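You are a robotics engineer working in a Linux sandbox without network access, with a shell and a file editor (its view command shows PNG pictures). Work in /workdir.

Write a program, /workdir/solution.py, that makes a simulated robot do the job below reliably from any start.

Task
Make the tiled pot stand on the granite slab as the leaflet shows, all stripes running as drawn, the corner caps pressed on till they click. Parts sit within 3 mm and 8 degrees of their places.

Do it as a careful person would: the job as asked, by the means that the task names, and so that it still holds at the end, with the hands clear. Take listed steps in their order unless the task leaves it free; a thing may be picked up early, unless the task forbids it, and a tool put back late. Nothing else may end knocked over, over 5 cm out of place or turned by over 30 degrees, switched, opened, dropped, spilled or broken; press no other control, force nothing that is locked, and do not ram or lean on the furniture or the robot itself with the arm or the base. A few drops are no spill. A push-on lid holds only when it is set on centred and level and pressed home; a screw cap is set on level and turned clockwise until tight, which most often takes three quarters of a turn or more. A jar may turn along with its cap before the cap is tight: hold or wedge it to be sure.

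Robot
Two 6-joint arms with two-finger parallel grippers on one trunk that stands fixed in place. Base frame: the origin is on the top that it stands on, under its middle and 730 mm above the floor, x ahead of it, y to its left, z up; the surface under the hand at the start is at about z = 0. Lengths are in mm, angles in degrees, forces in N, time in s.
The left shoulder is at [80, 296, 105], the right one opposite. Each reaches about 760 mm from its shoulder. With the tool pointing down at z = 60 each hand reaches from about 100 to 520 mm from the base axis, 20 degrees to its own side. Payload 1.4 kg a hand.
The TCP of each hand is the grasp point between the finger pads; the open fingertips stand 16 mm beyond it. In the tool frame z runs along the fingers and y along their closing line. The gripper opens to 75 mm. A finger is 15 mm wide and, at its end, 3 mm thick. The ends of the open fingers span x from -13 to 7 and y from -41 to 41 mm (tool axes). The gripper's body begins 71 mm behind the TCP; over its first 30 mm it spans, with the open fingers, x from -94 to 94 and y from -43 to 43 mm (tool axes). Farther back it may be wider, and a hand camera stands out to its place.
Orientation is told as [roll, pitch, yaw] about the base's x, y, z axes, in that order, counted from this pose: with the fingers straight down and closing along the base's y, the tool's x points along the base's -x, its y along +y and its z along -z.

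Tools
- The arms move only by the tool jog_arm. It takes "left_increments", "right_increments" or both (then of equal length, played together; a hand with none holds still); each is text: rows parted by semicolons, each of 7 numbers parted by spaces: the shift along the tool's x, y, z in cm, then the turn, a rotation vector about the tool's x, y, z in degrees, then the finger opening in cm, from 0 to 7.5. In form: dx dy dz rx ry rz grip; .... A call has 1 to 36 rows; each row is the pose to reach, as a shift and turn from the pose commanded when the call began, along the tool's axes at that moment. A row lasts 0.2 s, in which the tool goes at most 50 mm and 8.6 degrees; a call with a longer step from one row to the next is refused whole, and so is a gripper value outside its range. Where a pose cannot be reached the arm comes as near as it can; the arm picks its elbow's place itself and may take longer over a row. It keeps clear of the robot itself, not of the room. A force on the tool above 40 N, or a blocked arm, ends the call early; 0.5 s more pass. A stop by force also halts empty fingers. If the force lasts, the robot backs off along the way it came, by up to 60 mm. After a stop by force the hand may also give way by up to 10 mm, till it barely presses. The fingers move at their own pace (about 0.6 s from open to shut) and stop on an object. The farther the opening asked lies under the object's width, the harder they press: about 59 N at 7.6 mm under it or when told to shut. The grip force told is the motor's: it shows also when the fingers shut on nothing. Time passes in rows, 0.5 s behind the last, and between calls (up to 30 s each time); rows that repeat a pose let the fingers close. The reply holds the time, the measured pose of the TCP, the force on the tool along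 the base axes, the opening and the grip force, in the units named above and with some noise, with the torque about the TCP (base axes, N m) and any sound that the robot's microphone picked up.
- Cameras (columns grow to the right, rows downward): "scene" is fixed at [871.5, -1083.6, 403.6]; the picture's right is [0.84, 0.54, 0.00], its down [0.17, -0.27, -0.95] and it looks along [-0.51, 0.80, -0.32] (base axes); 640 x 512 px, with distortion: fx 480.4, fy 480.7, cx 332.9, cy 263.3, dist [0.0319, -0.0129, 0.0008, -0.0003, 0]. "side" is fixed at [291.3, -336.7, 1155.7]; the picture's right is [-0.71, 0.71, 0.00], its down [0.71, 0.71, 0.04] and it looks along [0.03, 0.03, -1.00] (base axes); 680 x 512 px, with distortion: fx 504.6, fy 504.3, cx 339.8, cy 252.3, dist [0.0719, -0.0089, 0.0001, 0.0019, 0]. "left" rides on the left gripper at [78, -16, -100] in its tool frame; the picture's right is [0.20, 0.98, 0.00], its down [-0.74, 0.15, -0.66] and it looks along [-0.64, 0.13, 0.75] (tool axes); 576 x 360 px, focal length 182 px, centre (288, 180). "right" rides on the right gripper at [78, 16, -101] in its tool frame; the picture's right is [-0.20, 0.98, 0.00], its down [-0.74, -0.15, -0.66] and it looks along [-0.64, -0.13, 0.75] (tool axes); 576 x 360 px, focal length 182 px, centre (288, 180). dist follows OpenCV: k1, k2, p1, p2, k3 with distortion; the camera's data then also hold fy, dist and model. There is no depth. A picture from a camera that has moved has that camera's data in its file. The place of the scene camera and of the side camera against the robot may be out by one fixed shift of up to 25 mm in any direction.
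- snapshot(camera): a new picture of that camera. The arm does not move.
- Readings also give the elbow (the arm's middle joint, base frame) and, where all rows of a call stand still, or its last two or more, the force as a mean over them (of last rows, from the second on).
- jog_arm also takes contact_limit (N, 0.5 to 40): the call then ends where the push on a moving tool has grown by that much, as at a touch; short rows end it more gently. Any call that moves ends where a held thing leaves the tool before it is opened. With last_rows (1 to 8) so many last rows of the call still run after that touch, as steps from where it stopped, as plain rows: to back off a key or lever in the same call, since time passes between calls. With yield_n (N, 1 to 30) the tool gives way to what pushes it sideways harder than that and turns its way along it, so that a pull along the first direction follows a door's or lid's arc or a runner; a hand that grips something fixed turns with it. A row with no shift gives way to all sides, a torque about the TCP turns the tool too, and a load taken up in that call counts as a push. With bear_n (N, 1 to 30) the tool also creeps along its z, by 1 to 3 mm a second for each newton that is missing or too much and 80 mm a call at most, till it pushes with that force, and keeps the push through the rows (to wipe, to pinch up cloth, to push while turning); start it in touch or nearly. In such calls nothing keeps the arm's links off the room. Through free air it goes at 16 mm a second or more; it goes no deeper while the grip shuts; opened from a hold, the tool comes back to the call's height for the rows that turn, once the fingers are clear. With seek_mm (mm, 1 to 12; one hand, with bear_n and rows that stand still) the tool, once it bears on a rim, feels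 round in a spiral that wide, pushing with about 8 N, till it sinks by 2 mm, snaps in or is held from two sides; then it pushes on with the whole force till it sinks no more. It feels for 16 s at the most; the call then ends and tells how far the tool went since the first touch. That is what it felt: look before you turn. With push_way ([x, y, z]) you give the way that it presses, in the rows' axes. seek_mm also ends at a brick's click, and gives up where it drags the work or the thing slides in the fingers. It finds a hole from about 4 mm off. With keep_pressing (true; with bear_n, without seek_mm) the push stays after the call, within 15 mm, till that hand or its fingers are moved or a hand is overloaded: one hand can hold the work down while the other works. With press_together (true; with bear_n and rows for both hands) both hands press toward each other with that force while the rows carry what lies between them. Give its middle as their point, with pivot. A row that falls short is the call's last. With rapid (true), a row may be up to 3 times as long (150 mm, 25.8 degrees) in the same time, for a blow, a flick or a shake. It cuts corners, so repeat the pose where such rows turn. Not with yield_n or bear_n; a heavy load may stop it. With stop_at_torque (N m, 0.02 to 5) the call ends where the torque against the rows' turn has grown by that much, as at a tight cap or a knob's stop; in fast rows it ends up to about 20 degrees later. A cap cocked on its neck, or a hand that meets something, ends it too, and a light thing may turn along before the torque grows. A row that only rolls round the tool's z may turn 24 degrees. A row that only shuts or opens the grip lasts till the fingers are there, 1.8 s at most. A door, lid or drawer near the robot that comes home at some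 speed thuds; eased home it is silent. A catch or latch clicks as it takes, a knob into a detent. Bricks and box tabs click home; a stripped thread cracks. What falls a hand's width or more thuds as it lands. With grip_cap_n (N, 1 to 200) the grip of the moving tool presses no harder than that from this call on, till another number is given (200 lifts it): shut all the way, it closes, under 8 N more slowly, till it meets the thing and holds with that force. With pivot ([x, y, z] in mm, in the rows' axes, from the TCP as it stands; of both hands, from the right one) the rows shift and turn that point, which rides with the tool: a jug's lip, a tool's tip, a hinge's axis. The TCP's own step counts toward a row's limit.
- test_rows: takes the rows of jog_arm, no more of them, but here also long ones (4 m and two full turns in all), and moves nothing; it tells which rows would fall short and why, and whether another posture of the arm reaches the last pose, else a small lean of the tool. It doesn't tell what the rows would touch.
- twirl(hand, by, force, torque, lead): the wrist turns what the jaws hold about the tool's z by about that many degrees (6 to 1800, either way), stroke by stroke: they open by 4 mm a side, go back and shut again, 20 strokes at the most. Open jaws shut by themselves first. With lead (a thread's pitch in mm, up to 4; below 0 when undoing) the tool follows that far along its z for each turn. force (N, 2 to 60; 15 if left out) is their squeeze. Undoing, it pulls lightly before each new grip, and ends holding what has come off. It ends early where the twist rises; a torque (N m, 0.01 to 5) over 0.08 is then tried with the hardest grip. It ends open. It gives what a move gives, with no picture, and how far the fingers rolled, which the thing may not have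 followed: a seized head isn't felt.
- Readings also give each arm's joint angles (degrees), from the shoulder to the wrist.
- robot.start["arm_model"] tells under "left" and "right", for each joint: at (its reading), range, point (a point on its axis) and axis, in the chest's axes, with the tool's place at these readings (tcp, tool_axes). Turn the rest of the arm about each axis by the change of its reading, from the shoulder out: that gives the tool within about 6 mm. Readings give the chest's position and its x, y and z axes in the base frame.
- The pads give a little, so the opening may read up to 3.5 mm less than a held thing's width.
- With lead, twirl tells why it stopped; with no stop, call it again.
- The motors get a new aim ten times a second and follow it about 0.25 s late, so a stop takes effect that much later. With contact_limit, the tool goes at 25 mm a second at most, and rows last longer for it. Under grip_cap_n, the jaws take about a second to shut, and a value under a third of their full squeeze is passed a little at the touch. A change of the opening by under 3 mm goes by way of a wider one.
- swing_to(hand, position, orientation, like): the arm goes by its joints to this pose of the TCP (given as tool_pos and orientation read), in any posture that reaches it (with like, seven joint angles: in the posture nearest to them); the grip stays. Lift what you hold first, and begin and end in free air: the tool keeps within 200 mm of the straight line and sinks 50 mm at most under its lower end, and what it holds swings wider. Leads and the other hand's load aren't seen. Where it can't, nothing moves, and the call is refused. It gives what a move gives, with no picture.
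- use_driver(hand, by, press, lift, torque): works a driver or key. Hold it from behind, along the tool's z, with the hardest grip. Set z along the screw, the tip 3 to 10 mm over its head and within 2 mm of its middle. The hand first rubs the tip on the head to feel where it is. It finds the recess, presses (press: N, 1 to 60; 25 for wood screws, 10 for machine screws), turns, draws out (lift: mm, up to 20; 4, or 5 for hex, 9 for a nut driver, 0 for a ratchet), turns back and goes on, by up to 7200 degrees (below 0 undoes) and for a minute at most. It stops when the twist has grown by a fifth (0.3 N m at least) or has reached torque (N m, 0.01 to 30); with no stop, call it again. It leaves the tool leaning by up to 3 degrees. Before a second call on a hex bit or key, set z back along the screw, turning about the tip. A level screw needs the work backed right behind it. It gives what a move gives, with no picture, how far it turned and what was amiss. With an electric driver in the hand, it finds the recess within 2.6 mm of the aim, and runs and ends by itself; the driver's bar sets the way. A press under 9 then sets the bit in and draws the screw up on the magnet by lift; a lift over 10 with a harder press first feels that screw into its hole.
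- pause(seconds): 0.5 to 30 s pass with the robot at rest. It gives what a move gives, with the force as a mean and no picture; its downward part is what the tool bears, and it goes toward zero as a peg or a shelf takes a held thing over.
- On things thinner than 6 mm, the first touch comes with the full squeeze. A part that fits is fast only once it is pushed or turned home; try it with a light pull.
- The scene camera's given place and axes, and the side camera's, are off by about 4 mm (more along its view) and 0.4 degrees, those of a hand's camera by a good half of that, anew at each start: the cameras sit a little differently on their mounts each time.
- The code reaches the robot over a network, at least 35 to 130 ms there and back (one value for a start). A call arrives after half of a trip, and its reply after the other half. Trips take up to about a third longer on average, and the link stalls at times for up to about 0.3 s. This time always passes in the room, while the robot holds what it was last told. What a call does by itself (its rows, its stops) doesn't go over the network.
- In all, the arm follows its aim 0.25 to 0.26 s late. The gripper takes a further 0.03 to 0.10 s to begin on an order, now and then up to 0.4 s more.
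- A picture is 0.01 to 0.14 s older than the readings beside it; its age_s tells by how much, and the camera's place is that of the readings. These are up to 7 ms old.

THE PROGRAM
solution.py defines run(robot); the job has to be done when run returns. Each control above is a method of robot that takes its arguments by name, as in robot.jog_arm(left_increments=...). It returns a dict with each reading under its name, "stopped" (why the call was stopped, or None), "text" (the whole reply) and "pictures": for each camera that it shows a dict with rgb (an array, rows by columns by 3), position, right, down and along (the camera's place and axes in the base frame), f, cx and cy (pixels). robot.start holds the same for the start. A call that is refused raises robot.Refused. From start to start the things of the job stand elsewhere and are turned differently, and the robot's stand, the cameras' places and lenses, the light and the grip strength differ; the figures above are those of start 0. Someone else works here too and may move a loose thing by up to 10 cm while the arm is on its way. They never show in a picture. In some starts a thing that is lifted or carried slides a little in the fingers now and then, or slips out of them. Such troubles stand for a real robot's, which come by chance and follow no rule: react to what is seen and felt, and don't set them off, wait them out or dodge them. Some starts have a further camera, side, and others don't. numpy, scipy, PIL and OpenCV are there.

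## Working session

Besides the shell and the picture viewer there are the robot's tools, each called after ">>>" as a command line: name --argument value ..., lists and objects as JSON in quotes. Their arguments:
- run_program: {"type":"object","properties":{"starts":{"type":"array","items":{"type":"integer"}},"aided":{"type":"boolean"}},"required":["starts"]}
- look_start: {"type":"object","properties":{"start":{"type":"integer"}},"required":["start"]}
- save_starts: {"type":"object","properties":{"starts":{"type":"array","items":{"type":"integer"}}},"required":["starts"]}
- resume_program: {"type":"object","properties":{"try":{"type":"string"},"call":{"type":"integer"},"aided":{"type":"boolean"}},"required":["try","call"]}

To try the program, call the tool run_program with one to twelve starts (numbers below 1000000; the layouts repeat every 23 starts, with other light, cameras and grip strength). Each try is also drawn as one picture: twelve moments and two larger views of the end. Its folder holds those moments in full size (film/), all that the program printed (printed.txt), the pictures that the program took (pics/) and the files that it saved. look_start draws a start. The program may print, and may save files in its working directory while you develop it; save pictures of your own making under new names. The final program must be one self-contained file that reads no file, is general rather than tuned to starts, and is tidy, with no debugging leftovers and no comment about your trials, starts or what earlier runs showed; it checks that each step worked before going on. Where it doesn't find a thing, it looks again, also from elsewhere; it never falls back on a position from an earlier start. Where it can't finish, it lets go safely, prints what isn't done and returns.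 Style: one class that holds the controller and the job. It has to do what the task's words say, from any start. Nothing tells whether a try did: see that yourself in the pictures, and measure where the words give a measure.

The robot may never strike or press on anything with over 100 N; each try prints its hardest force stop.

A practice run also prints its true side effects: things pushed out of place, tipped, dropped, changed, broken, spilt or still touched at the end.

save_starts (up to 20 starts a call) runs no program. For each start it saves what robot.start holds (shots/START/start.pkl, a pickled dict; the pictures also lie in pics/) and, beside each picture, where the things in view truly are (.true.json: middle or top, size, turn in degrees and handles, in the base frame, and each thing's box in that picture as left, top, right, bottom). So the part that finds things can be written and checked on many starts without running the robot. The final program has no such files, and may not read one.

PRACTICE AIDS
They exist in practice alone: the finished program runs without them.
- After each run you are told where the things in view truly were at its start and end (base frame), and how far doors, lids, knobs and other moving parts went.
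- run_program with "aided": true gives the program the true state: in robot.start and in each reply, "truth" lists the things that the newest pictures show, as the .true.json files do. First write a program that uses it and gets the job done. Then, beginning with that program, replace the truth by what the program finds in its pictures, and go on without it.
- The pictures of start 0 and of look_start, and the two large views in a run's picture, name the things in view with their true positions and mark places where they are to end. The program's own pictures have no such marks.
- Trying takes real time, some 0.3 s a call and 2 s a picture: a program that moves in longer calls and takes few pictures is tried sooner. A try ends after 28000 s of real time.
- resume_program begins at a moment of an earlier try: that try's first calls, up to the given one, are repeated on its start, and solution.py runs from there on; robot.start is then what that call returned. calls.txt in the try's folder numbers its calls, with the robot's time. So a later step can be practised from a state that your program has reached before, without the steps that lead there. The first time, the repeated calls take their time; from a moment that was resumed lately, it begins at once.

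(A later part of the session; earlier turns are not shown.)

```bash
cd /workdir/dev && sed -n 330,620p src/g_work.py; cat src/h_run.py
```

```text
        if not self.travel(arm, joints_for(arm, shift(z=34) @ tool)) or arm.held is None:
            self.seen[length(self.ground - spot[:3, 3]) < 45] = 0
            return False
        self.note_parts(self.look(arm), 250)
        if self.table_room(arm.held.kind, spot[None])[0] < 5:
            return False
        self.descend(arm, tool, 16, push=5)
        return arm.held is not None

    def set_down(self, arm):
        """Puts the held part where it can be taken up with a better grasp."""
        spot = self.free_spot(arm, arm.held.kind, [arm.held.grasp])
        if spot is None:
            raise RuntimeError(f"there is no room to set the {NAMES[arm.held.kind]} down")
        if self.touch_down(arm, spot):
            self.release(arm, levelled(tool_pose(arm, arm.q) @ arm.held.pose, 0))

    def right_cap(self, arm):
        """Sets down a cap that may have tumbled, and rolls it on till it stands upright."""
        def swing(start, end, height):
            holds = rolling_holds(np.linspace(start, end, 30), height + 6)
            self.follow(arm, np.vstack([arm.command, joints_for(arm, spot @ holds)]))
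            self.descend(arm, spot @ rolling_holds(end, height), 6)

        grasp, size = arm.held.grasp, width("cap")
        arm.held.grasp = grasp = spin(2, np.degrees(np.arctan2(grasp[0, 1], grasp[1, 1]))) @ grasp
        spot = self.free_spot(arm, "cap", [grasp, *rolling_holds((-SWING, SWING), ROLL_LOW)])
        if spot is None:
            return self.set_down(arm)
        if not self.touch_down(arm, spot):
            return
        for tilt in (np.degrees(np.arcsin(grasp[0, 2])), SWING, SWING):
            self.set_grip(arm, size + 10, ease=True)
            swing(tilt, -SWING, ROLL_LOW)
            spot, tumbled = cap_from_above(self.look(arm), spot)
            if not tumbled:
                break
            debug("TURN OVER", float(tilt))  #dbg
            self.descend(arm, spot @ rolling_holds(-SWING, ROLL_LOW), 6)
            self.set_grip(arm, size - 8)
            debug("regrip", arm.opening, arm.force)  #dbg
            if arm.held is not None:
                swing(-SWING, SWING, ROLL_HIGH)
            if arm.held is None:
                return
        self.release(arm, spot)

    def lay_flat(self, arm):
        """Sets down a strip that stands upright in the fingers, and leans it over till it falls."""
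        for side in (1, -1):
            holds = toppling_holds(arm.held.grasp, side)
            spot = self.free_spot(arm, "strip", [arm.held.grasp, *holds[10::10]])
            if spot is not None:
                break
        else:
            return self.set_down(arm)
        if not self.touch_down(arm, spot):
            return
        self.set_grip(arm, width("strip") + 8, ease=True)
        self.descend(arm, spot @ holds[0], 6)
        self.set_grip(arm, THICKNESS - 8)
        debug("TOPPLE", side, arm.opening, arm.q, joints_for(arm, spot @ holds[-1])); self.look(arm)  #dbg
        if arm.held is not None:
            self.follow(arm, np.vstack([arm.command, joints_for(arm, spot @ holds)]))
            self.descend(arm, spot @ holds[-1], 6)
            debug("leant over", arm.opening, arm.force); self.look(arm)  #dbg
            self.set_grip(arm, THICKNESS + 5)
            away = 30 * side * spot[:3, 1] + (0, 0, 4)
            self.play(arm, self.line(arm, spot @ holds[-1], away, 3))
            self.look(arm)  #dbg
        if arm.held is not None:
            self.release(arm, spot @ shift(y=side * (width("strip") + THICKNESS) / 2))

    def deliver(self, arm):
        """Takes the held part to the slab, or to the table if it is no good there as it is held."""
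        costs, places = self.slot_costs(arm, arm.held.kind, inverse(arm.held.pose)[None])
        if arm.held.rough and arm.opening < THICKNESS + 3:
            return self.lay_flat(arm)
        if not np.isfinite(costs[0]) or not arm.held.tries:
            doubtful = arm.held.kind == "cap" and arm.held.tries < 2
            return self.right_cap(arm) if doubtful else self.set_down(arm)
        slot, place = places[0]
        arm.held.tries -= 1
        slot.failures, slot.pressed = slot.failures + 1, False
        if slot.kind in TILES and self.is_hemmed_in(arm.held, place):
            self.let_in(arm, place)
        else:
            self.insert(arm, place)

    # ------------------------------------------------------------------------ checking
    def judge(self, view, kind, place):
        """The part that a view shows near a place, and whether it is seated there.

        A strip that rests on its pins is told as a rough part.
        """
        goal = view.slab @ place
        others = [part for part in self.on_slab() if length((part.pose - goal)[:2, 3]) > 10]
        free, reaches = (2, 2, 2.5, 3, 3, 0.01 if kind == "cap" else 2), (6, 4, 2.5, 1.5)
        found = fit_part(view, kind, goal, free, reaches, others)
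        if kind == "strip":
            pinned, perch = check_holes(view, goal)
            found.seated = pinned == 2
            if perch is not None:
                found.pose, found.rough = self.slab @ inverse(view.slab) @ perch, True
        elif kind == "cap":
            fit = fit_part(view, kind, goal, (2, 2, 0.7, 0.5, 0.5, 0.01), reaches, others)
            found.seated = (fit.share > 0.78 and fit.likeness > 0.6
                            and length((fit.pose - goal)[:2, 3]) < 2)
        else:
            fit = fit_part(view, kind, goal, free, reaches[1:], others)
            off = to_vector(inverse(goal) @ fit.pose)
            found.seated = (fit.share > 0.5 and fit.likeness > 0.6
                            and length(off[:2]) < 1.8 and off[2] < 2 and length(off[3:]) < 3)
        debug("JUDGE", kind, to_vector(inverse(goal) @ found.pose), float(found.share), float(found.likeness), found.seated, "PERCH" * found.rough)  #dbg
        found.seen = found.seated or found.share > 0.5 and found.likeness > 0.6
        return found

    def at_slot(self, kind):
        """A (loose part, free slot, place) where such a part lies nearly right, or None."""
        for part, slot in itertools.product(self.loose(kind), self.slots):
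            for place in slot.pose @ symmetries(kind) if slot.kind == kind else ():
                off = to_vector(inverse(self.slab @ place) @ part.pose)
                if length(off[:2]) < 7 and abs(off[5]) < 11 and part.nudges < 4:
                    return part, slot, place
        return None

    def views_of(self, part):
        """Yields views of a part on the slab, the nearest first."""
        if length((tool_pose(self.active, self.active.q) - part.pose)[:2, 3]) < 60:
            view = self.look(self.active)
            if self.sight_slab(view, self.slab, 3):
                yield view
        yield from self.overlook_slab(self.take_over(self.nearest_arm()), 3, part)

    def fill(self, slot, place):
        """Takes a slot as done."""
        self.slots = [other for other in self.slots if other is not slot]
        self.placed.append(Record(kind=slot.kind, slot=slot, pose=place))
        seated = self.on_slab()[-1]
        self.parts = [part for part in self.parts
                      if part.kind != slot.kind or length((part.pose - seated.pose)[:2, 3]) > 9]

    def unperch(self, strip, slot, place):
        """Presses a strip that rests on its pins once, if it is near; else it is to be taken up."""
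        debug("UNPERCH", slot.pressed, to_vector(inverse(self.slab @ place) @ strip.pose))  #dbg
        self.parts.append(strip)
        if slot.pressed or length((strip.pose - self.slab @ place)[:2, 3]) > 3:
            strip.nudges = 4
        else:
            slot.pressed = True
            self.prod(strip, 3, force=7)

    def seat(self, part, slot, place):
        """Checks a part at its place; presses a perched strip home, rubs a tile off a rib."""
        part.nudges += 1
        astray = None
        for view in self.views_of(part):
            found = self.judge(view, part.kind, place)
            clicked = part.kind == "cap" and self.clicks > self.count("cap")
            if found.seated or clicked and found.seen:
                self.drop(part)
                return self.fill(slot, place)
            if found.rough:
                self.drop(part)
                return self.unperch(found, slot, place)
            if found.seen and part.kind in TILES:
                part.pose = self.slab @ inverse(view.slab) @ found.pose
                way = part.pose[:2, 2] * 20 + (self.slab @ place - part.pose)[:2, 3]
                return self.prod(part, 6, np.r_[(9 + 2 * part.nudges) * way / length(way), 0])
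            astray = found if found.seen else astray
        if astray is None and not part.rough:
            self.lose(part)
        else:
            part.pose, part.nudges = part.pose if part.rough else astray.pose, 4

    def count(self, kind):
        """How many parts of a kind are in their places."""
        return sum(part.kind == kind for part in self.placed)

    def nearest_arm(self):
        return min(self.arms, key=lambda arm: length((arm.base - self.slab)[:2, 3]))

    def click_caps(self):
        """Presses the placed caps, the latest first, till there has been a click for each."""
        caps = [part for part in self.on_slab() if part.kind == "cap"]
        for cap, force in itertools.product(caps[::-1], (10, 16)):
            if self.clicks < len(caps):
                self.prod(cap, 3, force=force)

    def recover(self, kind):
        """Looks for a part that has left the fingers."""
        def nearby():
            return sum(length((part.pose - place)[:2, 3]) < 150 for part in self.loose(kind))

        place, self.lost = levelled(self.lost, 0), None
        known, by_slab = nearby(), self.slab_gap(place[None, :3, 3])[0] < 100
        self.doubt(place)
        self.rise(self.active, 70)
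        self.set_grip(self.active, OPEN)
        self.note_parts(self.look(self.active), 300, kind if by_slab else None)
        if by_slab and nearby() <= known:
            self.search_slab(kind)

    def inspect(self):
        """Looks the work over from several sides and reopens the places that are in doubt."""
        parts = [part for part in self.placed if part.kind != "cap" or self.clicks < 4]
        seated, perched = np.zeros(len(parts), bool), {}
        for count, view in enumerate(self.overlook_slab(self.take_over(self.nearest_arm()), 4)):
            verdicts = [self.judge(view, part.kind, part.pose) for part in parts]
            seated |= [found.seated for found in verdicts]
            perched.update((index, found) for index, found in enumerate(verdicts) if found.rough)
            if count and seated.all():
                break
        for index, part in enumerate(parts):
            if seated[index] and index not in perched:
                continue
            debug("SUSPECT", part.kind, part.pose[:2, 3])  #dbg
            self.placed = [other for other in self.placed if other is not part]
            self.slots.append(part.slot)
            if index in perched:
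                self.unperch(perched[index], part.slot, part.pose)
            else:
                self.parts.append(loose_part(part.kind, self.slab @ part.pose))

    # ------------------------------------------------------------------------ the whole job
    def step(self, kind):
        """Does the next thing toward filling a place of this kind."""
        keep(self, _DBG.n)  #dbg
        nearly = self.at_slot(kind)
        if self.active.held is not None:
            self.deliver(self.active)
        elif self.lost is not None:
            self.recover(kind)
        elif nearly is not None:
            caps = self.count("cap")
            self.seat(*nearly)
            if self.count("cap") > caps:
                self.click_caps()
        else:
            self.fetch(kind)

    def assemble(self, steps):
        """Fills the places in the leaflet's order; stops at a step that cannot be finished."""
        for kind in steps:
            patience = 0
            while any(slot.kind == kind for slot in self.slots):
                left = len(self.slots)
                self.step(kind)
                patience = 0 if len(self.slots) < left else patience + 1
                if patience > PATIENCE:
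                    raise RuntimeError(f"one {NAMES[kind]} could not be found or put in its place")
            self.click_caps()

    def work(self):
        """Does the whole job; whatever happens, it ends with empty hands and tells what is left."""
        try:
            self.survey()
            for steps in (STEPS[:2], STEPS):           # once the tiles are in, no strip comes out
                self.assemble(steps)
                for _ in range(3):
                    self.inspect()
                    if not any(slot.kind in steps for slot in self.slots):
                        break
                    self.assemble(steps)
        except Exception as error:
            print("Stopped:", error)
            debug(_tb.format_exc())  #dbg
        for kind in STEPS:
            missing = sum(slot.kind == kind for slot in self.slots)
            if missing:
                print(f"Not done: {missing} x {NAMES[kind]} not in place")
        if self.clicks < self.count("cap"):
            print("Not done: a corner cap was not heard to click")
        self.withdraw()

    def withdraw(self):
        """Puts down what is held, at worst right where the hand is, and takes the hands away."""
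        arm = self.active
        for _ in range(3):
            if arm.held is not None:
                with suppress(RuntimeError):
                    self.set_down(arm)
        if arm.held is not None:
            tool = tool_pose(arm, arm.q)
            down = self.line(arm, tool, (0, 0, -self.lowest(arm, arm.q)), 4)
            self.play(arm, down, contact_limit=12)
            if arm.held is not None:
                self.release(arm, tool_pose(arm, arm.q) @ arm.held.pose)
        if self.leaflet is not None:
            for arm in self.arms:
                self.park(arm)


def run(robot):
    PotStandBuilder(robot).work()
```

```bash
cd /workdir/dev && cat src/d_motion.py; cat build.sh; cat harness.py; cat x_tip.py; cat t125.py t126.py
```

```text
# ---------------------------------------------------------------------------- the job
class PotStandBuilder:
    """Sees through the hand cameras, steers both arms by their joints and does the job."""

    def __init__(self, robot):
        self.robot = robot
        self.arms = [Record(name=name, side=side, finger_mount=camera_mount(side), grip=OPEN,
                            lag=np.array([FRICTION, FRICTION]), held=None, sights=[], unsure=True)
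                     for name, side in SIDES.items()]
        self.clicks = 0                           # caps that have snapped on and stayed on
        self.lost = None                          # where a part last left the fingers
        self.read(robot.start)
        for arm in self.arms:
            set_model(arm, MODEL)
            arm.command = arm.q.copy()
        self.slab = self.leaflet = None
        self.slab_places, self.misfit = [], 0.0
        self.lookouts = lookout_postures()
        self.parts, self.placed = [], []          # loose in the world's frame, in the slab's
        self.slots = [Record(kind=kind, pose=spin(2, turn) @ flat(*place, SLAB_TOP), failures=0,
                             pressed=False)
                      for kind, place in QUARTER.items()
                      for turn in range(0, 1 if kind == "centre" else 360, 90)]
        x, y = np.meshgrid(np.arange(-120.0, 860, 30), np.arange(-990.0, 991, 30))
        self.ground = np.c_[x.ravel(), y.ravel(), np.full(x.size, THICKNESS)]
        self.seen, self.interest = np.zeros(len(self.ground)), np.ones(len(self.ground))
        self.footing = list(FEET)                 # places where there is known to be table
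        self.active, self.failed_picks = self.arms[0], []
        self.fetches = 0                          # picks in a row that have come to nothing

    # ------------------------------------------------------------------------ moving
    def other(self, arm):
        return self.arms[arm is self.arms[0]]

    def read(self, reply):
        """Takes in a reply: postures, openings, a part that has slipped out, clicks."""
        for arm in self.arms:
            tool = shift(*reply[arm.name + "_tool_pos"])
            tool[:3, :3] = Rotation.from_euler(
                "xyz", reply[arm.name + "_orientation"], degrees=True).as_matrix()
            arm.q = solve_joints(arm.side, inverse(shoulder(arm.side)) @ tool @ spin(1, 180))
            arm.angles = list(reply[arm.name + "_joint angles"])
            arm.opening = reply[arm.name + "_gripper_width"]
            arm.force = np.array(reply[arm.name + "_ft_force"])
            if arm.held is not None and arm.opening < arm.held.width - 4:
                debug("LOST", arm.held.kind, arm.opening, tool[:3, 3])  #dbg
                self.lost, arm.held = tool_pose(arm, arm.q) @ arm.held.pose, None
        heard = str(reply.get("heard"))
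        self.clicks += heard.count("snap") - heard.count("pop")
        if reply.get("heard"): debug("heard", heard, self.clicks)  #dbg
        if "leant" in reply.get("text", ""): debug("LEANT", [l for l in reply["text"].split("\n") if "leant" in l], [a.q for a in self.arms])  #dbg
        return reply

    def settle(self, arm):
        """Commands the present posture outright, so that the command is known exactly."""
        arm.command = arm.q.copy()
        tool = shoulder(arm.side) @ links(arm.side, arm.command)[3] @ spin(1, 180)
        turn = Rotation.from_matrix(tool[:3, :3]).as_euler("xyz", degrees=True)
        with suppress(self.robot.Refused):
            reply = self.read(self.robot.swing_to(hand=arm.name, position=tool[:3, 3].tolist(),
                                                  orientation=turn.tolist(), like=arm.angles))
            arm.unsure = bool(reply["stopped"])

    def play(self, arm, postures, grips=None, retreat=True, **options):
        """Commands one posture a row; tells whether all rows were played without a stop.

        Where the robot keeps the arm off itself, the arm goes back a few rows.
        """
        grips = np.full(len(postures), arm.grip) if grips is None else np.array(grips)
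        track = np.vstack([arm.command, postures])
        if len(postures):                          # the first may be too far off for one row
            lead = np.linspace(*track[:2], int(efforts(arm.side, track[:2], 45, 8)[0]) + 2)[1:-1]
            postures, grips = np.vstack([lead, postures]), np.r_[[grips[0]] * len(lead), grips]
        for first in range(0, len(postures), 36):
            batch = postures[first:first + 36]
            steps = to_vector(inverse(links(arm.side, arm.command)[3]) @ links(arm.side, batch)[3])
            rows = np.c_[steps[:, :3] / 10, steps[:, 3:], grips[first:first + 36] / 10]
            text = ";".join(" ".join(f"{value:.4f}" for value in row) for row in rows)
            try:
                reply = self.read(self.robot.jog_arm(**{arm.name + "_increments": text}, **options))
            except self.robot.Refused:
                return False
            if reply["stopped"] or options or any("out of reach" in key for key in reply):
                debug("stopped", arm.name, reply["stopped"], [k + ":" + str(reply[k]) for k in reply if "reach" in k or "seek" in k])  #dbg
                arm.command, arm.unsure = arm.q.copy(), True
                if retreat and "would meet" in reply["text"]:
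                    nearest = np.argmin(length(track - arm.q))
                    self.play(arm, track[nearest::-1][:7], retreat=False)
                return False
            arm.command = batch[-1].copy()
        if track[-12:, 2].min() < STRETCHED and np.ptp(track[-12:, 2]) > 1:
            self.read(self.robot.pause(seconds=1.0))
        return True

    def clearance(self, arm, q, grip=None, held=None, other_q=None):
        """How far an arm in these postures stays from table, leaflet, robot and itself."""
        centres, radii = arm_balls(arm, q)
        grip = arm.grip if grip is None else grip
        floor = np.minimum((centres[..., 2] - radii).min(axis=-1),
                           3 * guard_room(arm.side, q, grip) - 12)
        tips = carry(tool_pose(arm, q), hand_points(grip, held))
        if held is not None:
            bone = centres[..., None, 0, :], centres[..., None, len(BALLS[0]) - 1, :]
            floor = np.minimum(floor, segment_distance(tips, *bone).min(axis=-1) - 40)
        centres = np.concatenate([centres, tips], axis=-2)
        radii = np.r_[radii, np.zeros(tips.shape[-2])]
        other = self.other(arm)
        others, sizes = arm_balls(other, other.q if other_q is None else other_q)
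        others, sizes = np.vstack([others, TRUNK[:, :3]]), np.r_[sizes + 20, TRUNK[:, 3]]
        outer = len(BALLS[0]) + 2
        gaps = length(centres[..., outer:, None, :] - others) - radii[outer:, None] - sizes
        room = np.minimum(floor, gaps.min(axis=(-1, -2)))
        if self.leaflet is not None:
            room = np.minimum(room, (leaflet_distance(centres, self.leaflet) - radii).min(axis=-1))
        return room

    def lowest(self, arm, q):
        """Height of the lowest point of the arm, the fingers and what they hold."""
        tips = carry(tool_pose(arm, q), hand_points(arm.grip, arm.held))
        centres, radii = arm_balls(arm, q)
        return np.minimum(tips[..., 2].min(axis=-1), (centres[..., 2] - radii + 8).min(axis=-1))

    def route(self, arm, goal, margin=20, other_q=None):
        """A free joint path to the goal, drawn in and raised as far as needed, or None."""
        ends = np.array([arm.command, goal])
        margin = min(margin, self.clearance(arm, ends, held=arm.held, other_q=other_q).min() - 2)
        floor = min(CARRY_HEIGHT - 8, self.lowest(arm, ends).min() - 2)
        slack = min(0, joint_room(ends).min() - 0.5)
        ends = to_polar(ends)
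        best = Record(via=ends, path=None, room=-np.inf)
        for via in detours(ends, best):
            path = from_polar(between([ends[0], *via, ends[1]], 24))
            if joint_room(path).min() > slack and self.lowest(arm, path).min() >= floor:
                room = self.clearance(arm, path, held=arm.held, other_q=other_q).min()
                if room >= margin:
                    return path
                if room > best.room:
                    best.via, best.path, best.room = via, path, room
        return best.path if best.room > max(margin - 12, margin / 3) else None

    def follow(self, arm, path):
        """Runs along a joint path; tells whether the arm got to its end."""
        played = self.play(arm, paced(arm.side, path, 36, 7.5))
        miss = to_vector(inverse(tool_pose(arm, arm.q)) @ tool_pose(arm, arm.command))
        if not played or length(miss[:3]) > 20 or length(miss[3:]) > 4:
            debug("follow short", arm.q - path[-1])  #dbg
            arm.unsure = True
            return False
        return True

    def travel(self, arm, goal, margin=20):
        """Moves through free air to a posture; tells whether the arm got there."""
        self.rise(arm, CARRY_HEIGHT - 6, 8)
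        if arm.unsure:
            self.settle(arm)
        path = self.route(arm, goal, margin)
        if path is None: debug("no route", arm.name, arm.command, goal)  #dbg
        there = path is not None and self.follow(arm, path)
        if not there and self.clearance(arm, arm.q, held=arm.held) < 20:
            self.back_off(arm)
        return there

    def back_off(self, arm):
        """Takes an arm that is in a tight place a little way toward more room."""
        goals = arm.q + np.random.default_rng(0).normal(0, 5, (300, 6))
        goals = goals[(joint_room(goals) > 0) & (self.lowest(arm, goals) > self.lowest(arm, arm.q))]
        if len(goals):
            room = self.clearance(arm, np.linspace(arm.q, goals, 4), held=arm.held).sum(axis=0)
            debug("back off", float(self.clearance(arm, arm.q, held=arm.held)), float(room.max() / 4))  #dbg
            self.follow(arm, between([arm.q, goals[room.argmax()]]))

    def lags(self, arm, way):
        """How far the joints trail their commands while they slide in these ways (+1, -1, 0)."""
        return way * arm.lag[(way < 0).astype(int), np.arange(6)]

    def line(self, arm, start, move, step):
        """Postures that carry the tool along a line, as far as its joints allow, led by their lag.

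        They lie step apart, and closer where a joint has far to go.
        """
        path = joints_for(arm, slid(start, move))
        path = path[np.cumprod(joint_room(path) > -1.5, dtype=bool)]
        if len(path) < 2:
            return np.zeros((0, 6))
        slope = np.gradient(path, length(move) / 40, axis=0)
        path += self.lags(arm, np.sign(slope) * (np.abs(slope) > 0.015))
        effort = np.cumsum(np.maximum(1 / step, np.abs(slope).max(axis=1) / 2)) * length(move) / 40
        path = resampled(path, effort, np.linspace(effort[0], effort[-1], int(effort[-1]) + 2))
        return np.clip(path, JOINT_MIN - 1, JOINT_MAX + 1)

    def rise(self, arm, height=CARRY_HEIGHT, slack=1):
        """Lifts straight up till the lowest point of hand and load is at that height."""
        lift = height - self.lowest(arm, arm.q)
        if lift > slack:
            path = self.line(arm, tool_pose(arm, arm.q), (0, 0, lift), 2.5)
            self.play(arm, np.vstack([arm.q, path[:3], path[4:-1:4], path[-1:]]))

    def descend(self, arm, pose, height, push=0.0):
        """Comes down on a pose with every joint sliding a known way, so that its lag is known.

        The run-up lies height above the pose; the command ends push below it.
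        """
        if arm.unsure:
            self.rise(arm)
            self.settle(arm)
        heights = np.r_[np.linspace(height, 0, int(height / 3) + 2), -push]
        path = joints_for(arm, np.array([shift(z=z) @ pose for z in heights]))
        if joint_room(path).min() < -1.5:
            return False
        way = np.where(path[-2] < path[0] - 0.1, -1, 1)
        lag, run_up = self.lags(arm, way), way * np.clip(1.0 - np.abs(path[-2] - path[0]), 0.3, 1)
        tool = tool_pose(arm, arm.q)
        lift = pose[2, 3] + height - tool[2, 3]
        upward = self.line(arm, tool, (0, 0, lift), 5) if lift > 3 else ()
        rows = np.vstack([arm.command, *upward])
        lead = paced(arm.side, between([rows[-1], path[0] - run_up - lag]), 12, 5)
        rows = np.vstack([rows[1:], lead, path[0] - run_up + lag, path[0] - run_up / 2 + lag,
                          path + lag])
        if not self.play(arm, rows):
            return False
        debug("descend", way * (path[-2] - arm.q), arm.lag[(way < 0).astype(int), np.arange(6)], arm.force)  #dbg
        if not push and arm.force[2] < 3.5 and (tool_pose(arm, arm.q) - pose)[2, 3] < 6:
            back = (way < 0).astype(int), np.arange(6)
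            arm.lag[back] = np.clip(arm.lag[back] + 0.55 * way * (path[-2] - arm.q), -0.3, 1.3)
        return True

    def bear_down(self, arm, force):
        """Presses straight down for a moment, by leading each soft joint as its torque needs.

        A command that merely lay deeper would make tilted fingers skid.
        """
        tips = tool_pose(arm, arm.q + np.eye(7, 6)) @ (0, 0, TIP, 1)
        torques = force * (tips[6, 2] - tips[:6, 2]) / np.radians(1000)
        shares = np.interp(range(1, 15), (0, 6, 9, 14), (0, 1, 1, 0))
        self.play(arm, arm.command + np.outer(shares[:9], torques * SOFTNESS)); debug("BEAR", force, arm.force, torques * SOFTNESS, ((tool_pose(arm, arm.q) @ (0, 0, TIP, 1)) - tips[6])[:3], float(180 - lean(tool_pose(arm, arm.q)))); shares = shares[9:] - 1  #dbg
        self.play(arm, arm.command + np.outer(shares, torques * SOFTNESS))

    def set_grip(self, arm, opening, ease=False):
        """Moves the fingers; with ease, the arm first eases off whatever it presses on."""
        grips = [arm.grip] * 2 * ease + [opening] * 2
        arm.grip = opening
        self.play(arm, np.array([arm.q if ease else arm.command] * len(grips)), grips)
#!/bin/bash
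# build.sh [final] [extra dev file]
cd /workdir/dev
if [ "$1" = final ]; then cat src/*.py | grep -v '#dbg' > ../solution.py
else (cat src/*.py; echo; cat harness.py; [ -n "$1" ] && cat "$1") > ../solution.py; fi
python3 -m py_compile ../solution.py && wc -l ../solution.py

# ======================= dev harness
import pickle as _pk, time as _time, traceback as _tb, os as _os
np.set_printoptions(precision=2, suppress=True, linewidth=200)
_DBG = Record(n=0, file=None, log=[], clock=0)
LIMIT = 2000; PATIENCE = 24
def debug(*a):
    line = f"[{_DBG.n}] " + " ".join(f"{x:.2f}" if isinstance(x, float) else str(x) for x in a)
    if _DBG.file: _DBG.file.write(line + "\n"); _DBG.file.flush()
    else: print(line)
class DevLimit(BaseException): pass
class Logged:
    def __init__(s, robot):
        s.r = robot; s.Refused = robot.Refused; s.start = robot.start; s.f = open('log.pk', 'wb')
        _DBG.file = open('debug.txt', 'w'); s.put('start', {}, robot.start)
    def put(s, n, k, r):
        if isinstance(r, dict):
            r = dict(r); r['pictures'] = {c: {a: (cv2.imencode('.png', b)[1] if a == 'rgb' else b) for a, b in p.items()} for c, p in r.get('pictures', {}).items()}
        _pk.dump((n, k, r), s.f); s.f.flush()
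    def __getattr__(s, n):
        def f(**k):
            _DBG.n += 1
            try: r = getattr(s.r, n)(**k)
            except s.Refused as e:
                s.put(n, k, str(e)); debug('refused', n, str(e)[:200]); raise
            s.put(n, k, r)
            if r.get('clock', 0) > LIMIT: raise DevLimit('dev limit')
            return r
        return f
def keep(job, name):
    if _DBG.file: _pk.dump({k: v for k, v in job.__dict__.items() if k != 'robot' and not callable(v)}, open(f'state_{name}.pk', 'wb'))
def upgrade(j):
    for k, v in dict(clicks=0, fetches=0, lost=None, interest=np.ones(2211), footing=list(FEET)).items(): j.__dict__.setdefault(k, v)
    for p in j.parts: p.__dict__.setdefault('nudges', 0); p.__dict__.setdefault("inserted", False); p.__dict__.setdefault("upright", False); p.__dict__.setdefault("rough", False)
    for a in j.arms:
        if a.held is not None:
            for k, v in dict(width=width(a.held.kind), rough=False, grasp=inverse(a.held.pose)).items(): a.held.__dict__.setdefault(k, v)
    j.lookouts = lookout_postures()
    for s in j.slots + [p.slot for p in j.placed]: s.__dict__.setdefault("pressed", False)
def restore(job, path):
    r = job.robot; job.__dict__.update(_pk.load(open(path, 'rb'))); job.robot = r; job.__dict__.pop('views', None); upgrade(job)
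    if 'clock' in r.start: job.read(r.start)
    for a in job.arms: a.unsure = True
    job.survey = lambda: None
def main(job): job.work()
def run(robot):
    job = PotStandBuilder(Logged(robot)); t = _time.process_time()
    try: main(job)
    except (Exception, DevLimit): print(_tb.format_exc()[-700:]); debug(_tb.format_exc())
    keep(job, 'end'); debug('cpu', _time.process_time() - t, 'rss', __import__('resource').getrusage(0).ru_maxrss // 1024)
def main(job):

    rng = np.random.default_rng(int(abs(job.arms[0].q.sum()) * 1000))
    insert, entered, done, costs = job.insert, job.has_entered, [], job.poke_costs
    def biased(arm, place):
        if arm.held.kind == 'strip' and len(done) < 2 and not any(length((place - p)[:2, 3]) < 20 for p in done) and rng.random() < 0.7:
            done.append(place); s = np.sign(place[:2, 1] @ place[:2, 3])
            bias = shift(rng.uniform(-1, 1), s * rng.uniform(2.0, 3.2))
            debug('INJECT', to_vector(bias))
            job.has_entered = lambda *a: True
            insert(arm, place @ bias); job.has_entered = entered
        else: insert(arm, place)
    least = rng.choice((10, 10, 30))
    def tilted(arm, part, *a, **k):
        c = costs(arm, part, *a, **k)
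        if part.kind == 'cap' and not a: c = c + 40 * np.array([180 - lean(p) < least for p in pokes()[0]])
        return c
    job.insert, job.poke_costs = biased, tilted
    steps = STEPS[:2]
    job.slots = [s for s in job.slots if s.kind in steps]
    try:
        job.survey(); job.assemble(steps); job.inspect(); job.assemble(steps)
    except Exception: print(_tb.format_exc())
    print('clicks', job.clicks, 'left', len(job.slots))
    job.withdraw()
from off import *
d=rundir(sys.argv[1]);a,b=int(sys.argv[2]),int(sys.argv[3]);xy=np.array([float(c) for c in sys.argv[4].split(',')])
import io,contextlib
for j,i,v in at_calls(d,range(a,b)):
    o=io.StringIO();t=time.time()
    with contextlib.redirect_stdout(o): F=j.glimpses(v,'strip',below(v,0),520,[])
    U=[re.sub(r' +',' ',l.split('upright?')[1]) for l in o.getvalue().split('\n') if 'upright?' in l and length(np.array(re.findall(r'\[([^\]]*)\]',l)[1].split(),float)-xy)<45]
    print(i,round(time.time()-t,1),[(tuple(p.pose[:2,3].round().astype(int).tolist()),'U'*p.upright) for p in F],U)
from off import *
import io,contextlib
n=u=0
for d in sorted(glob.glob('/workdir/runs/02[57]_start*'))[int(sys.argv[1])::2]:
    if not os.path.exists(d+'/state_end.pk') or not os.path.exists(d+'/log.pk'): continue
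    calls=[]
    for l in open(d+'/debug.txt'):
        c=int(l[1:l.index(']')]) if re.match(r'\[\d+\]',l) else 0
        if '] part strip' in l and (float(l.split()[-2])<=0.8 or float(l.split()[-1])<=.72) or '] search strip' in l and len(calls)<14: calls.append(c)
    o=io.StringIO()
    with contextlib.redirect_stdout(o):
        R=[(i,j.glimpses(v,'strip',below(v,0),520,[])) for j,i,v in at_calls(d,calls[:22])]
    n+=len(R)
    print(d[-12:],len(R),[(i,p.pose[:2,3].round().tolist(),round(float(p.share),2),round(float(p.sharpness),2)) for i,F in R for p in F if p.upright],flush=True)
```

```bash
cd /workdir/dev && cat src/e_look.py; cat off.py
```

```text
    # ------------------------------------------------------------------------ looking
    def look(self, arm):
        """A view from this arm's hand camera."""
        picture = self.robot.snapshot(camera=arm.name)["pictures"][arm.name]
        told = shift(*picture["position"])
        axes = np.transpose([picture[axis] for axis in ("right", "down", "along")])
        told[:3, :3] = Rotation.from_matrix(axes).as_matrix()
        arm.q = solve_joints(arm.side, inverse(shoulder(arm.side)) @ told
                             @ inverse(camera_mount(arm.side)))
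        view = Record(arm=arm, q=arm.q.copy(), other_q=self.other(arm).q.copy(),
                      held=arm.held, opening=arm.opening, image=picture["rgb"])
        view.call = _DBG.n  #dbg
        self.situate(view)
        return view

    def situate(self, view):
        """Works out from the arm's model where a picture was taken, and the table's shade."""
        view.tool = tool_pose(view.arm, view.q)
        view.camera = view.tool @ view.arm.mount
        view.clear = hand_mask(view.arm.mount, view.opening)
        top, valid = top_view(view, below(view, 0), 8.0, 280)
        colours = top[valid] if valid.any() else view.image[view.clear > 0]
        grey = colours.mean(axis=1)
        dark = colours[grey <= np.percentile(grey, 60)]
        view.table = float(np.median(dark.mean(axis=1)))
        view.tint = dark.mean(axis=0) / dark.mean()

    def in_sight(self, view, points):
        """Which points a view shows, past the arms, the mast and the leaflet."""
        eye = view.camera[:3, 3]
        seen = sample(view.clear, project(carry(inverse(view.camera), points))) > 0.99
        own, own_sizes = arm_balls(view.arm, view.q)
        others, sizes = arm_balls(self.other(view.arm), view.other_q)
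        gripper = len(BALLS[3])
        centres = np.vstack([own[:-gripper], others, TRUNK[:, :3]])
        radii = np.r_[own_sizes[:-gripper], sizes, TRUNK[:, 3]]
        seen &= (segment_distance(centres[:, None], eye, points) > radii[:, None] - 8).all(axis=0)
        if self.leaflet is not None:
            rays = eye + np.linspace(0.05, 1, 20)[:, None, None] * (points - eye)
            seen &= leaflet_distance(rays, self.leaflet).min(axis=0) > 0
        return seen

    def visit(self, arm, worth, margin=20):
        """Goes to the most worthwhile lookout that it can reach and takes a picture there."""
        order = np.argsort(-worth)[:150]
        order = order[worth[order] > 0]
        for index in order[self.clearance(arm, self.lookouts[order]) > margin][:12]:
            if self.travel(arm, self.lookouts[index], margin):
                return self.look(arm)
        return None

    # ------------------------------------------------------------------------ calibrating
    def note_slab(self, view):
        """Takes a view of the bare slab as a measurement for the arm's model."""
        fit = find_slab(view)
        if fit is None or not fit.sound:
            return
        seen = view.camera @ fit.pose
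        place = np.r_[seen[:2, 3], heading(seen)]
        self.slab_places = self.slab_places or [place]
        quarter = 90 * round((self.slab_places[-1][2] - place[2]) / 90)
        axes = np.kron(np.eye(2), spin(2, quarter)[:3, :3])
        spread = axes.T @ inverse(fit.information) @ axes
        spread += np.diag(np.square([0.8, 0.8, 0.8, 0.13, 0.13, 0.13]))
        sight = Record(q=view.q, pose=fit.pose @ spin(2, quarter), place=len(self.slab_places) - 1,
                       weight=inverse(np.linalg.cholesky(spread)))
        view.arm.sights.append(sight)
        misfit, places, models = self.misfit, self.slab_places, [arm.model for arm in self.arms]
        self.adjust_models()
        if self.misfit > misfit + 22:                  # the slab has been moved
            debug("slab moved", self.misfit - misfit)  #dbg
            self.slab_places = places + [place + (0, 0, quarter)]
            sight.place += 1
            for arm, model in zip(self.arms, models):
                set_model(arm, model)
            self.adjust_models()

    def adjust_models(self):
        """Fits both arms' models and the slab's places to all views of the slab."""
        def misses(arm, model, places):
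            set_model(arm, model)
            found = [(model - MODEL) / MODEL_SPREAD]
            if arm.sights:
                q, poses, weights, index = (np.array([getattr(sight, key) for sight in arm.sights])
                                            for key in ("q", "pose", "weight", "place"))
                slabs = np.array([flat(*place) for place in places.reshape(-1, 3)])[index]
                miss = to_vector(inverse(tool_pose(arm, q) @ arm.mount @ poses) @ slabs)
                found += list(np.einsum("nij,nj->ni", weights, miss))
            return np.concatenate(found)

        def all_misses(values):
            *models, places = np.split(values, (len(MODEL), 2 * len(MODEL)))
            return np.concatenate([misses(arm, model, places)
                                   for arm, model in zip(self.arms, models)])

        values = np.concatenate([arm.model for arm in self.arms] + self.slab_places)
        for _ in range(2):
            miss = all_misses(values)
            slope = np.transpose([(all_misses(values + step) - miss) / 0.01
                                  for step in 0.01 * np.eye(len(values))])
            change = np.zeros(len(values))
            for _ in range(6):
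                weighted = slope.T / np.sqrt(1 + ((miss + slope @ change) / 2) ** 2)
                change = -np.linalg.solve(weighted @ slope + 1e-6 * np.eye(len(values)),
                                          weighted @ miss)
            values = values + change
        self.misfit = np.sum(8 * (np.sqrt(1 + (all_misses(values) / 2) ** 2) - 1))
        self.slab_places = list(values[2 * len(MODEL):].reshape(-1, 3))
        self.slab = flat(*self.slab_places[-1])
        debug("models", len(self.arms[0].sights), len(self.arms[1].sights), float(self.misfit))  #dbg

    def fit_fingers(self, arm, views):
        """Finds where the camera truly sits from the dark fingers in its pictures."""
        image = np.percentile([view.image for view in views], 88, axis=0).astype(np.float32)
        still = Record(image=image, clear=np.ones(PICTURE, np.float32))
        fit = fit_pose(still, inverse(camera_mount(arm.side)), finger_edges(views[-1].opening),
                       (5, 5, 5, 0.01, 0.01, 0.01), (10, 8, 5, 3, 2))
        debug("fingers", fit.share, (inverse(fit.pose) - camera_mount(arm.side))[:3, 3])  #dbg
        if fit.share > 0.6:
            arm.finger_mount = inverse(fit.pose)
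            set_model(arm, arm.model)

    def fold(self, arm):
        """Draws an arm in and up where it stands, then turns it inward."""
        corners = [arm.command, np.r_[arm.command[0], FOLDED[1:5], arm.command[5]],
                   np.r_[FOLDED[:5], -110]]
        self.follow(arm, from_polar(between(to_polar(np.array(corners)))))

    def look_round(self):
        """The first pictures, from folded postures that need no knowledge of the room."""
        views = []
        for arm in self.arms:
            self.fold(arm)
            self.settle(arm)
        for azimuth in (35, 15, 50):
            for arm in self.arms:
                for roll in (-110, -55, 0, 55, 110):
                    self.follow(arm, between([arm.command, np.r_[azimuth, FOLDED[1:5], roll]]))
                    views.append(self.look(arm))
                self.fit_fingers(arm, views[-5:])
                for view in views[-5:]:
                    self.situate(view)
                    self.note_slab(view)
            if self.slab is not None:
                for view in views:
                    self.situate(view)
                self.leaflet = find_leaflet(views, self.slab, 0.3)
                if self.leaflet is not None:
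                    return views
        raise RuntimeError("the slab or the leaflet is not to be seen")

    def park(self, arm):
        """Takes an arm up out of the other's way; tells whether it is there."""
        return length(arm.command - PARKED) < 1 or self.travel(arm, PARKED)

    def take_over(self, arm):
        """Makes way for an arm to work."""
        self.park(self.other(arm))
        self.active = arm
        return arm

    def calibrate(self, arm):
        """Views the slab from unlike postures, which shows how the arm truly stands."""
        points = carry(self.slab, np.array([(x, y, SLAB_TOP) for x in (-90, -30, 30, 90)
                                            for y in (-90, -30, 30, 90)]))
        views = []
        while len(views) < 14 and len(arm.sights) < 9 + (len(views) < 6) * 99:
            sharp = sharpness(arm, self.lookouts, points)
            tried = [sight.q for sight in arm.sights] + [view.q for view in views] + [FOLDED]
            novelty = length((self.lookouts[:, None] - tried) / UNLIKE).min(axis=1)
            worth = (sharp > 0).mean(axis=1) ** 2 * np.minimum(sharp.mean(axis=1), 0.7) * novelty
            view = self.visit(arm, worth, 50 if len(arm.sights) < 3 else 35)
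            if view is None:
                break
            views.append(view)
            self.note_slab(view)
        return views

    def survey(self):
        """Finds slab and leaflet, calibrates both arms and notes the parts seen meanwhile."""
        views = self.look_round()
        for arm in sorted(self.arms, key=lambda arm: -len(arm.sights)):
            views += self.calibrate(self.take_over(arm))
        for view in views:
            self.situate(view)
        leaflet = find_leaflet(views, self.slab, 0.5)
        self.leaflet = self.leaflet if leaflet is None else leaflet
        self.footing += [(self.leaflet @ shift(y=y))[:2, 3] for y in (-150, 150)]
        for view in views:
            self.note_parts(view)

    # ------------------------------------------------------------------------ finding parts
    def slab_gap(self, points):
        return box_distance(points, self.slab, np.array([SLAB_HALF, SLAB_HALF, PIN_TOP / 2]))

    def on_slab(self):
        """The placed parts, in the world's frame."""
        return [Record(kind=part.kind, pose=self.slab @ part.pose) for part in self.placed]

    def is_raised(self, part):
        """Whether a loose part lies on the slab rather than on the table."""
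        gap = self.slab_gap(carry(part.pose, outline(part.kind))).min()
        return part.pose[2, 3] > 3 and gap < 5 + lean(part.pose) / 4

    def is_placed(self, view, part):
        """Whether what a view shows as a loose part may just be one of the placed ones."""
        if part.kind == "strip":
            brown = [one for one in self.on_slab() if one.kind in ("strip", "centre")]
            return lines_up(view, part, brown)
        seen = along_ray(view, part.pose, SLAB_TOP)
        return any(length((one.pose - seen)[:2, 3]) < 9 or overlap(one, part)
                   for one in self.on_slab() if HALF[one.kind] == HALF[part.kind])

    def is_stray(self, view, part):
        """Whether what a view shows on the slab can truly be a loose part that rests there."""
        lying = [one for one in self.loose(part.kind) if not self.is_raised(one)]
        return (part.sharpness > 0.55 and self.is_raised(part) and part.pose[2, 3] < 36
                and carry(part.pose, outline(part.kind))[:, 2].min() > -7
                and not self.is_placed(view, part) and not lines_up(view, part, lying))

    def is_off_slab(self, view, part):
        """Whether what a view shows as a part on the table is nothing that belongs to the slab."""
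        inner = carry(levelled(part.pose, THICKNESS), 0.7 * outline(part.kind))
        tried = [Record(kind="strip", pose=self.slab @ slot.pose) for slot in self.slots
                 if slot.kind == part.kind == "strip" and slot.failures]
        return (self.slab_gap(inner).min() > 0 and not self.is_placed(view, part)
                and not lines_up(view, part, tried))

    def inland(self, points):
        """How far points lie inside the area that is known to be table."""
        lying = [part.pose[:2, 3] for part in self.parts if part.sharpness > 0.4]
        return depth_in_hull(points, self.footing + lying + [self.slab[:2, 3]])

    def drop(self, part):
        self.parts = [known for known in self.parts if known is not part]

    def lose(self, part):
        """Gives up what is known of a part; it is looked for round its last place next."""
        self.drop(part)
        self.lost = part.pose

    def reach_to(self, points):
        """How far points lie from the nearer shoulder, as seen from above."""
        return np.min([length(points[..., :2] - arm.base[:2, 3]) for arm in self.arms], axis=0)

    def is_plausible(self, view, part, share=0.6):
        """Whether a view can have shown that share of a part at its place, within reach."""
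        corners = carry(part.pose, 0.7 * outline(part.kind) + (0, 0, THICKNESS))
        held = view.held and [Record(kind=view.held.kind, pose=view.tool @ view.held.pose)]
        return (self.in_sight(view, corners).mean() >= share
                and not (held and lines_up(view, part, held))
                and self.reach_to(corners).min() < FULL_REACH)

    def note(self, part):
        """Adds a part to the known ones, unless something has been seen there more sharply."""
        rivals = [known for known in self.parts if overlap(known, part)]
        if all(part.sharpness > min(0.85 * known.sharpness, 0.7) for known in rivals):
            self.parts = [known for known in self.parts if not overlap(known, part)] + [part]

    def note_parts(self, view, span=400, stray=None):
        """Adds the loose parts on the table, and those of the stray kind on the slab."""
        shown = self.in_sight(view, self.ground) & (
            np.abs(self.ground - view.camera[:3, 3])[:, :2].max(axis=1) < span - 60)
        self.seen = np.maximum(self.seen, shown * sharpness(view.arm, view.q[None], self.ground)[0])
        for part in find_parts(view, below(view, 0), span):
            if self.is_off_slab(view, part) and self.is_plausible(view, part):
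                self.note(part)
        if stray:
            for part in self.glimpses(view, stray, self.slab, 250, self.parts):
                self.note(part)
            for part in find_strays(view, self.slab, stray) if stray != "strip" else ():
                if self.is_stray(view, part) and self.is_plausible(view, part):
                    self.note(part)

    def glimpses(self, view, kind, plane, span, known):
        """The unknown parts of a kind that a view shows on the table, if only in part."""
        return [part for part in find_parts(view, plane, span, kind)
                if self.is_off_slab(view, part) and self.is_plausible(view, part, 0.2)
                and not any(overlap(part, other) for other in known)]

    def follow_up(self, view, kind):
        """Takes a second look, from elsewhere, at what a view shows only in part or from afar."""
        arm, postures = view.arm, self.lookouts
        for glimpse in self.glimpses(view, kind, below(view, 0), 520, self.parts)[:3]:
            corners = carry(glimpse.pose, 1.3 * outline(kind) + (0, 0, THICKNESS))
            closer = self.visit(arm, sharpness(arm, postures, corners).min(axis=1))
            part = closer and self.find_near(closer, glimpse)
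            debug("glimpse", kind, glimpse.pose[:2, 3], part and part.pose[:2, 3])  #dbg
            if part and length((part.pose - glimpse.pose)[:2, 3]) < 45:
                return self.note(part)

    def loose(self, kind):
        return [part for part in self.parts if part.kind == kind]

    def doubt(self, pose):
        """Marks the surroundings of a place as worth another look."""
        near = length(self.ground[:, :2] - pose[:2, 3]) < 140
        self.seen[near], self.interest[near] = 0, 5

    def search(self, kind):
        """Looks over what it has not yet seen well, till it knows one more such part."""
        weight = (self.interest * (leaflet_distance(self.ground, self.leaflet) > 5)
                  * (self.reach_to(self.ground) < FULL_REACH - 30))
        weight /= 1 + (length(self.ground - self.slab[:3, 3]) / 330) ** 4
        known, wanted = len(self.loose(kind)), 0.45
        for _ in range(14):
            cells = np.flatnonzero(weight * (wanted - self.seen) > 0.002)
            if not len(cells):
                break
            sharp = [np.minimum(sharpness(arm, self.lookouts, self.ground[cells]), wanted)
                     for arm in self.arms]
            gains = [(np.maximum(one - np.maximum(self.seen[cells], 0.2), 0) @ weight[cells])
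                     * (1.3 if arm is self.active else 1) for arm, one in zip(self.arms, sharp)]
            index = int(np.argmax([gain.max() for gain in gains]))
            arm = self.take_over(self.arms[index])
            view = self.visit(arm, gains[index])
            if view is None:
                weight[cells] *= np.where(sharp[index][gains[index].argmax()] > 0.2, 0.3, 1)
                continue
            self.note_parts(view)
            if len(self.loose(kind)) <= known:
                self.follow_up(view, kind)
            weight *= np.where(sharpness(arm, view.q[None], self.ground)[0] > 0.3, 0.4, 1)
            debug("search", kind, arm.name, float(gains[index].max()), len(self.parts))  #dbg
            if len(self.loose(kind)) > known:
                return
        self.seen = np.minimum(self.seen, 0.31)       # the next search begins afresh
        self.search_slab(kind)

    def search_slab(self, kind):
        """Looks over the slab from several sides for a part that has fallen on it."""
        known, placed, views = len(self.loose(kind)), len(self.placed), []
        for view in itertools.chain(self.overlook_slab(self.take_over(self.nearest_arm()), 5),
                                    self.overlook_rims() if kind in TILES else ()):
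            views.append(view)
            for slot in [slot for slot in self.slots if slot.kind == kind and slot.failures]:
                found = self.judge(view, kind, slot.pose)
                if found.seated:
                    self.fill(slot, slot.pose)
                elif found.rough:
                    self.note(found)
            self.note_parts(view, 300, kind)
            if len(self.loose(kind)) <= known and len(self.placed) == placed:
                self.follow_up(view, kind)
            debug("search slab", kind, len(self.parts))  #dbg
            if len(self.loose(kind)) > known or len(self.placed) > placed:
                return
        if kind == "strip" and len(views) > 2:
            lying = [Record(kind=kind, pose=inverse(self.slab) @ part.pose)
                     for part in self.loose(kind)]
            rod = find_rod(views, self.placed + lying)
            if rod is not None:
                part = loose_part(kind, self.slab @ shift(z=-1.5) @ rod)
                part.rough = self.is_raised(part)
                self.parts.append(part)
# offline helpers: from off import *
import glob,pickle,sys,os,time
exec(''.join(open(f).read() for f in sorted(glob.glob('/workdir/dev/src/*.py')))+open('/workdir/dev/harness.py').read())
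from mont import mont,save,truth
def rundir(t): return sorted(glob.glob(f'/workdir/runs/{t}') or glob.glob(f'/workdir/runs/*_start{t}'))[-1]
def readlog(d,decode=True):
    L=[];f=open(d+'/log.pk','rb')
    while True:
        try: n,k,r=pickle.load(f)
        except Exception: break
        if isinstance(r,dict) and decode:
            for p in r['pictures'].values(): p['rgb']=cv2.imdecode(p['rgb'],1)
        L.append((n,k,r))
    return L
class End(BaseException): pass
class Replay:
    class Refused(Exception): pass
    def __init__(s,d,until=10**9): s.L=readlog(d,False);s.start=s.L[0][2];s.i=0;s.until=until
    def __getattr__(s,n):
        def f(**k):
            s.i+=1;_DBG.n=s.i
            if s.i>=len(s.L) or s.i>s.until: raise End
            m,kk,r=s.L[s.i]
            if m!=n: print('diverged',s.i,m,n);raise End
            if isinstance(r,str): raise s.Refused(r)
            r=dict(r);r['pictures']={c:dict(p,rgb=cv2.imdecode(p['rgb'],1)) for c,p in r['pictures'].items()}
            return r
        return f
def campose(p):
    T=shift(*p['position']);T[:3,:3]=Rotation.from_matrix(np.array([p['right'],p['down'],p['along']]).T).as_matrix();return T
def dots(im,px,c,s=1):
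    for u in px.reshape(-1,2):
        x,y=np.round((u+.5)*s-.5).astype(int)
        if 0<=x<im.shape[1] and 0<=y<im.shape[0]: im[y,x]=c
def state(d,name='end'):
    j=PotStandBuilder.__new__(PotStandBuilder);j.__dict__.update(pickle.load(open(f'{d}/state_{name}.pk','rb')));upgrade(j);return j
import re
KN={'brass corner cap':'cap','walnut edge strip':'strip','brown centre tile':'centre','grey striped tile':'grey','cream striped tile':'cream','granite slab':'slab'}
def world_truth(s,j):
    T=truth(s%23);S=[t for t in T if 'slab' in t['name']][0];A=flat(*S['centre'][:2],S['yaw'])
    A=A@spin(2,90*round((heading(j.slab)-heading(A))/90));M=j.slab@inverse(A)
    return [(KN[t['name']],M@flat(*t['centre'][:2],t['yaw'])) for t in T if t['name'] in KN and 'slab' not in t['name']]
def thaw(j,v):
    v.image=v.image.astype(np.float32);j.situate(v);return v
def pic(L,i): 
    p=list(L[i][2]['pictures'].values())[0]['rgb'];return p if p.ndim==3 else cv2.imdecode(p,1)
def zoom(L,calls,box=(215,110,365,230),s=2.5,cols=3,f='a.png'):
    ims=[]
    for i in calls:
        im=cv2.resize(pic(L,i)[box[1]:box[3],box[0]:box[2]],None,fx=s,fy=s,interpolation=cv2.INTER_CUBIC);cv2.putText(im,str(i),(2,14),0,.5,(0,255,0));ims.append(im)
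    save(f,mont(ims,cols))
def views_of(d,calls=None,j=None):
    """re-creates views from a log; yields (i, name, reply or view)"""
    R=Replay(d);j=j or PotStandBuilder(R);j.robot=R;j.read(R.start)
    for i,(n,k,r) in enumerate(R.L):
        if i==0 or isinstance(r,str): continue
        if n=='snapshot':
            if k['camera'] in SIDES and (calls is None or i in calls): R.i=i-1;yield j,i,j.look(j.arms[k['camera']=='right'])
        elif 'clock' in r: j.read(r)
def states(d): return sorted(int(re.findall(r'_(\d+)\.pk',f)[0]) for f in glob.glob(d+'/state_*.pk') if re.findall(r'_(\d+)\.pk',f))
def at_calls(d,calls):
    """yields (job state before the step, call, view) for snapshot calls"""
    S=states(d)
    for j0,i,v in views_of(d,calls,state(d,'end')):
        j=state(d,max(x for x in S if x<i));arm=j.arms[v.arm.name=='right'];v.held=arm.held;v.arm=arm;j.situate(v)
        yield j,i,v
def overlay(v,fits,box=(188,70,388,230),s=4):
    im=cv2.resize(np.clip(v.image*1.3,0,255).astype(np.uint8),None,fx=s,fy=s,interpolation=cv2.INTER_CUBIC)
    for P,e,met in fits:
        for u,m in zip(project(carry(P,e[:,:3])),met): cv2.circle(im,tuple(np.round((u+.5)*s-.5).astype(int)),1,(0,255,0) if m else (255,0,0),-1)
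    return im[box[1]*s:box[3]*s,box[0]*s:box[2]*s]
```

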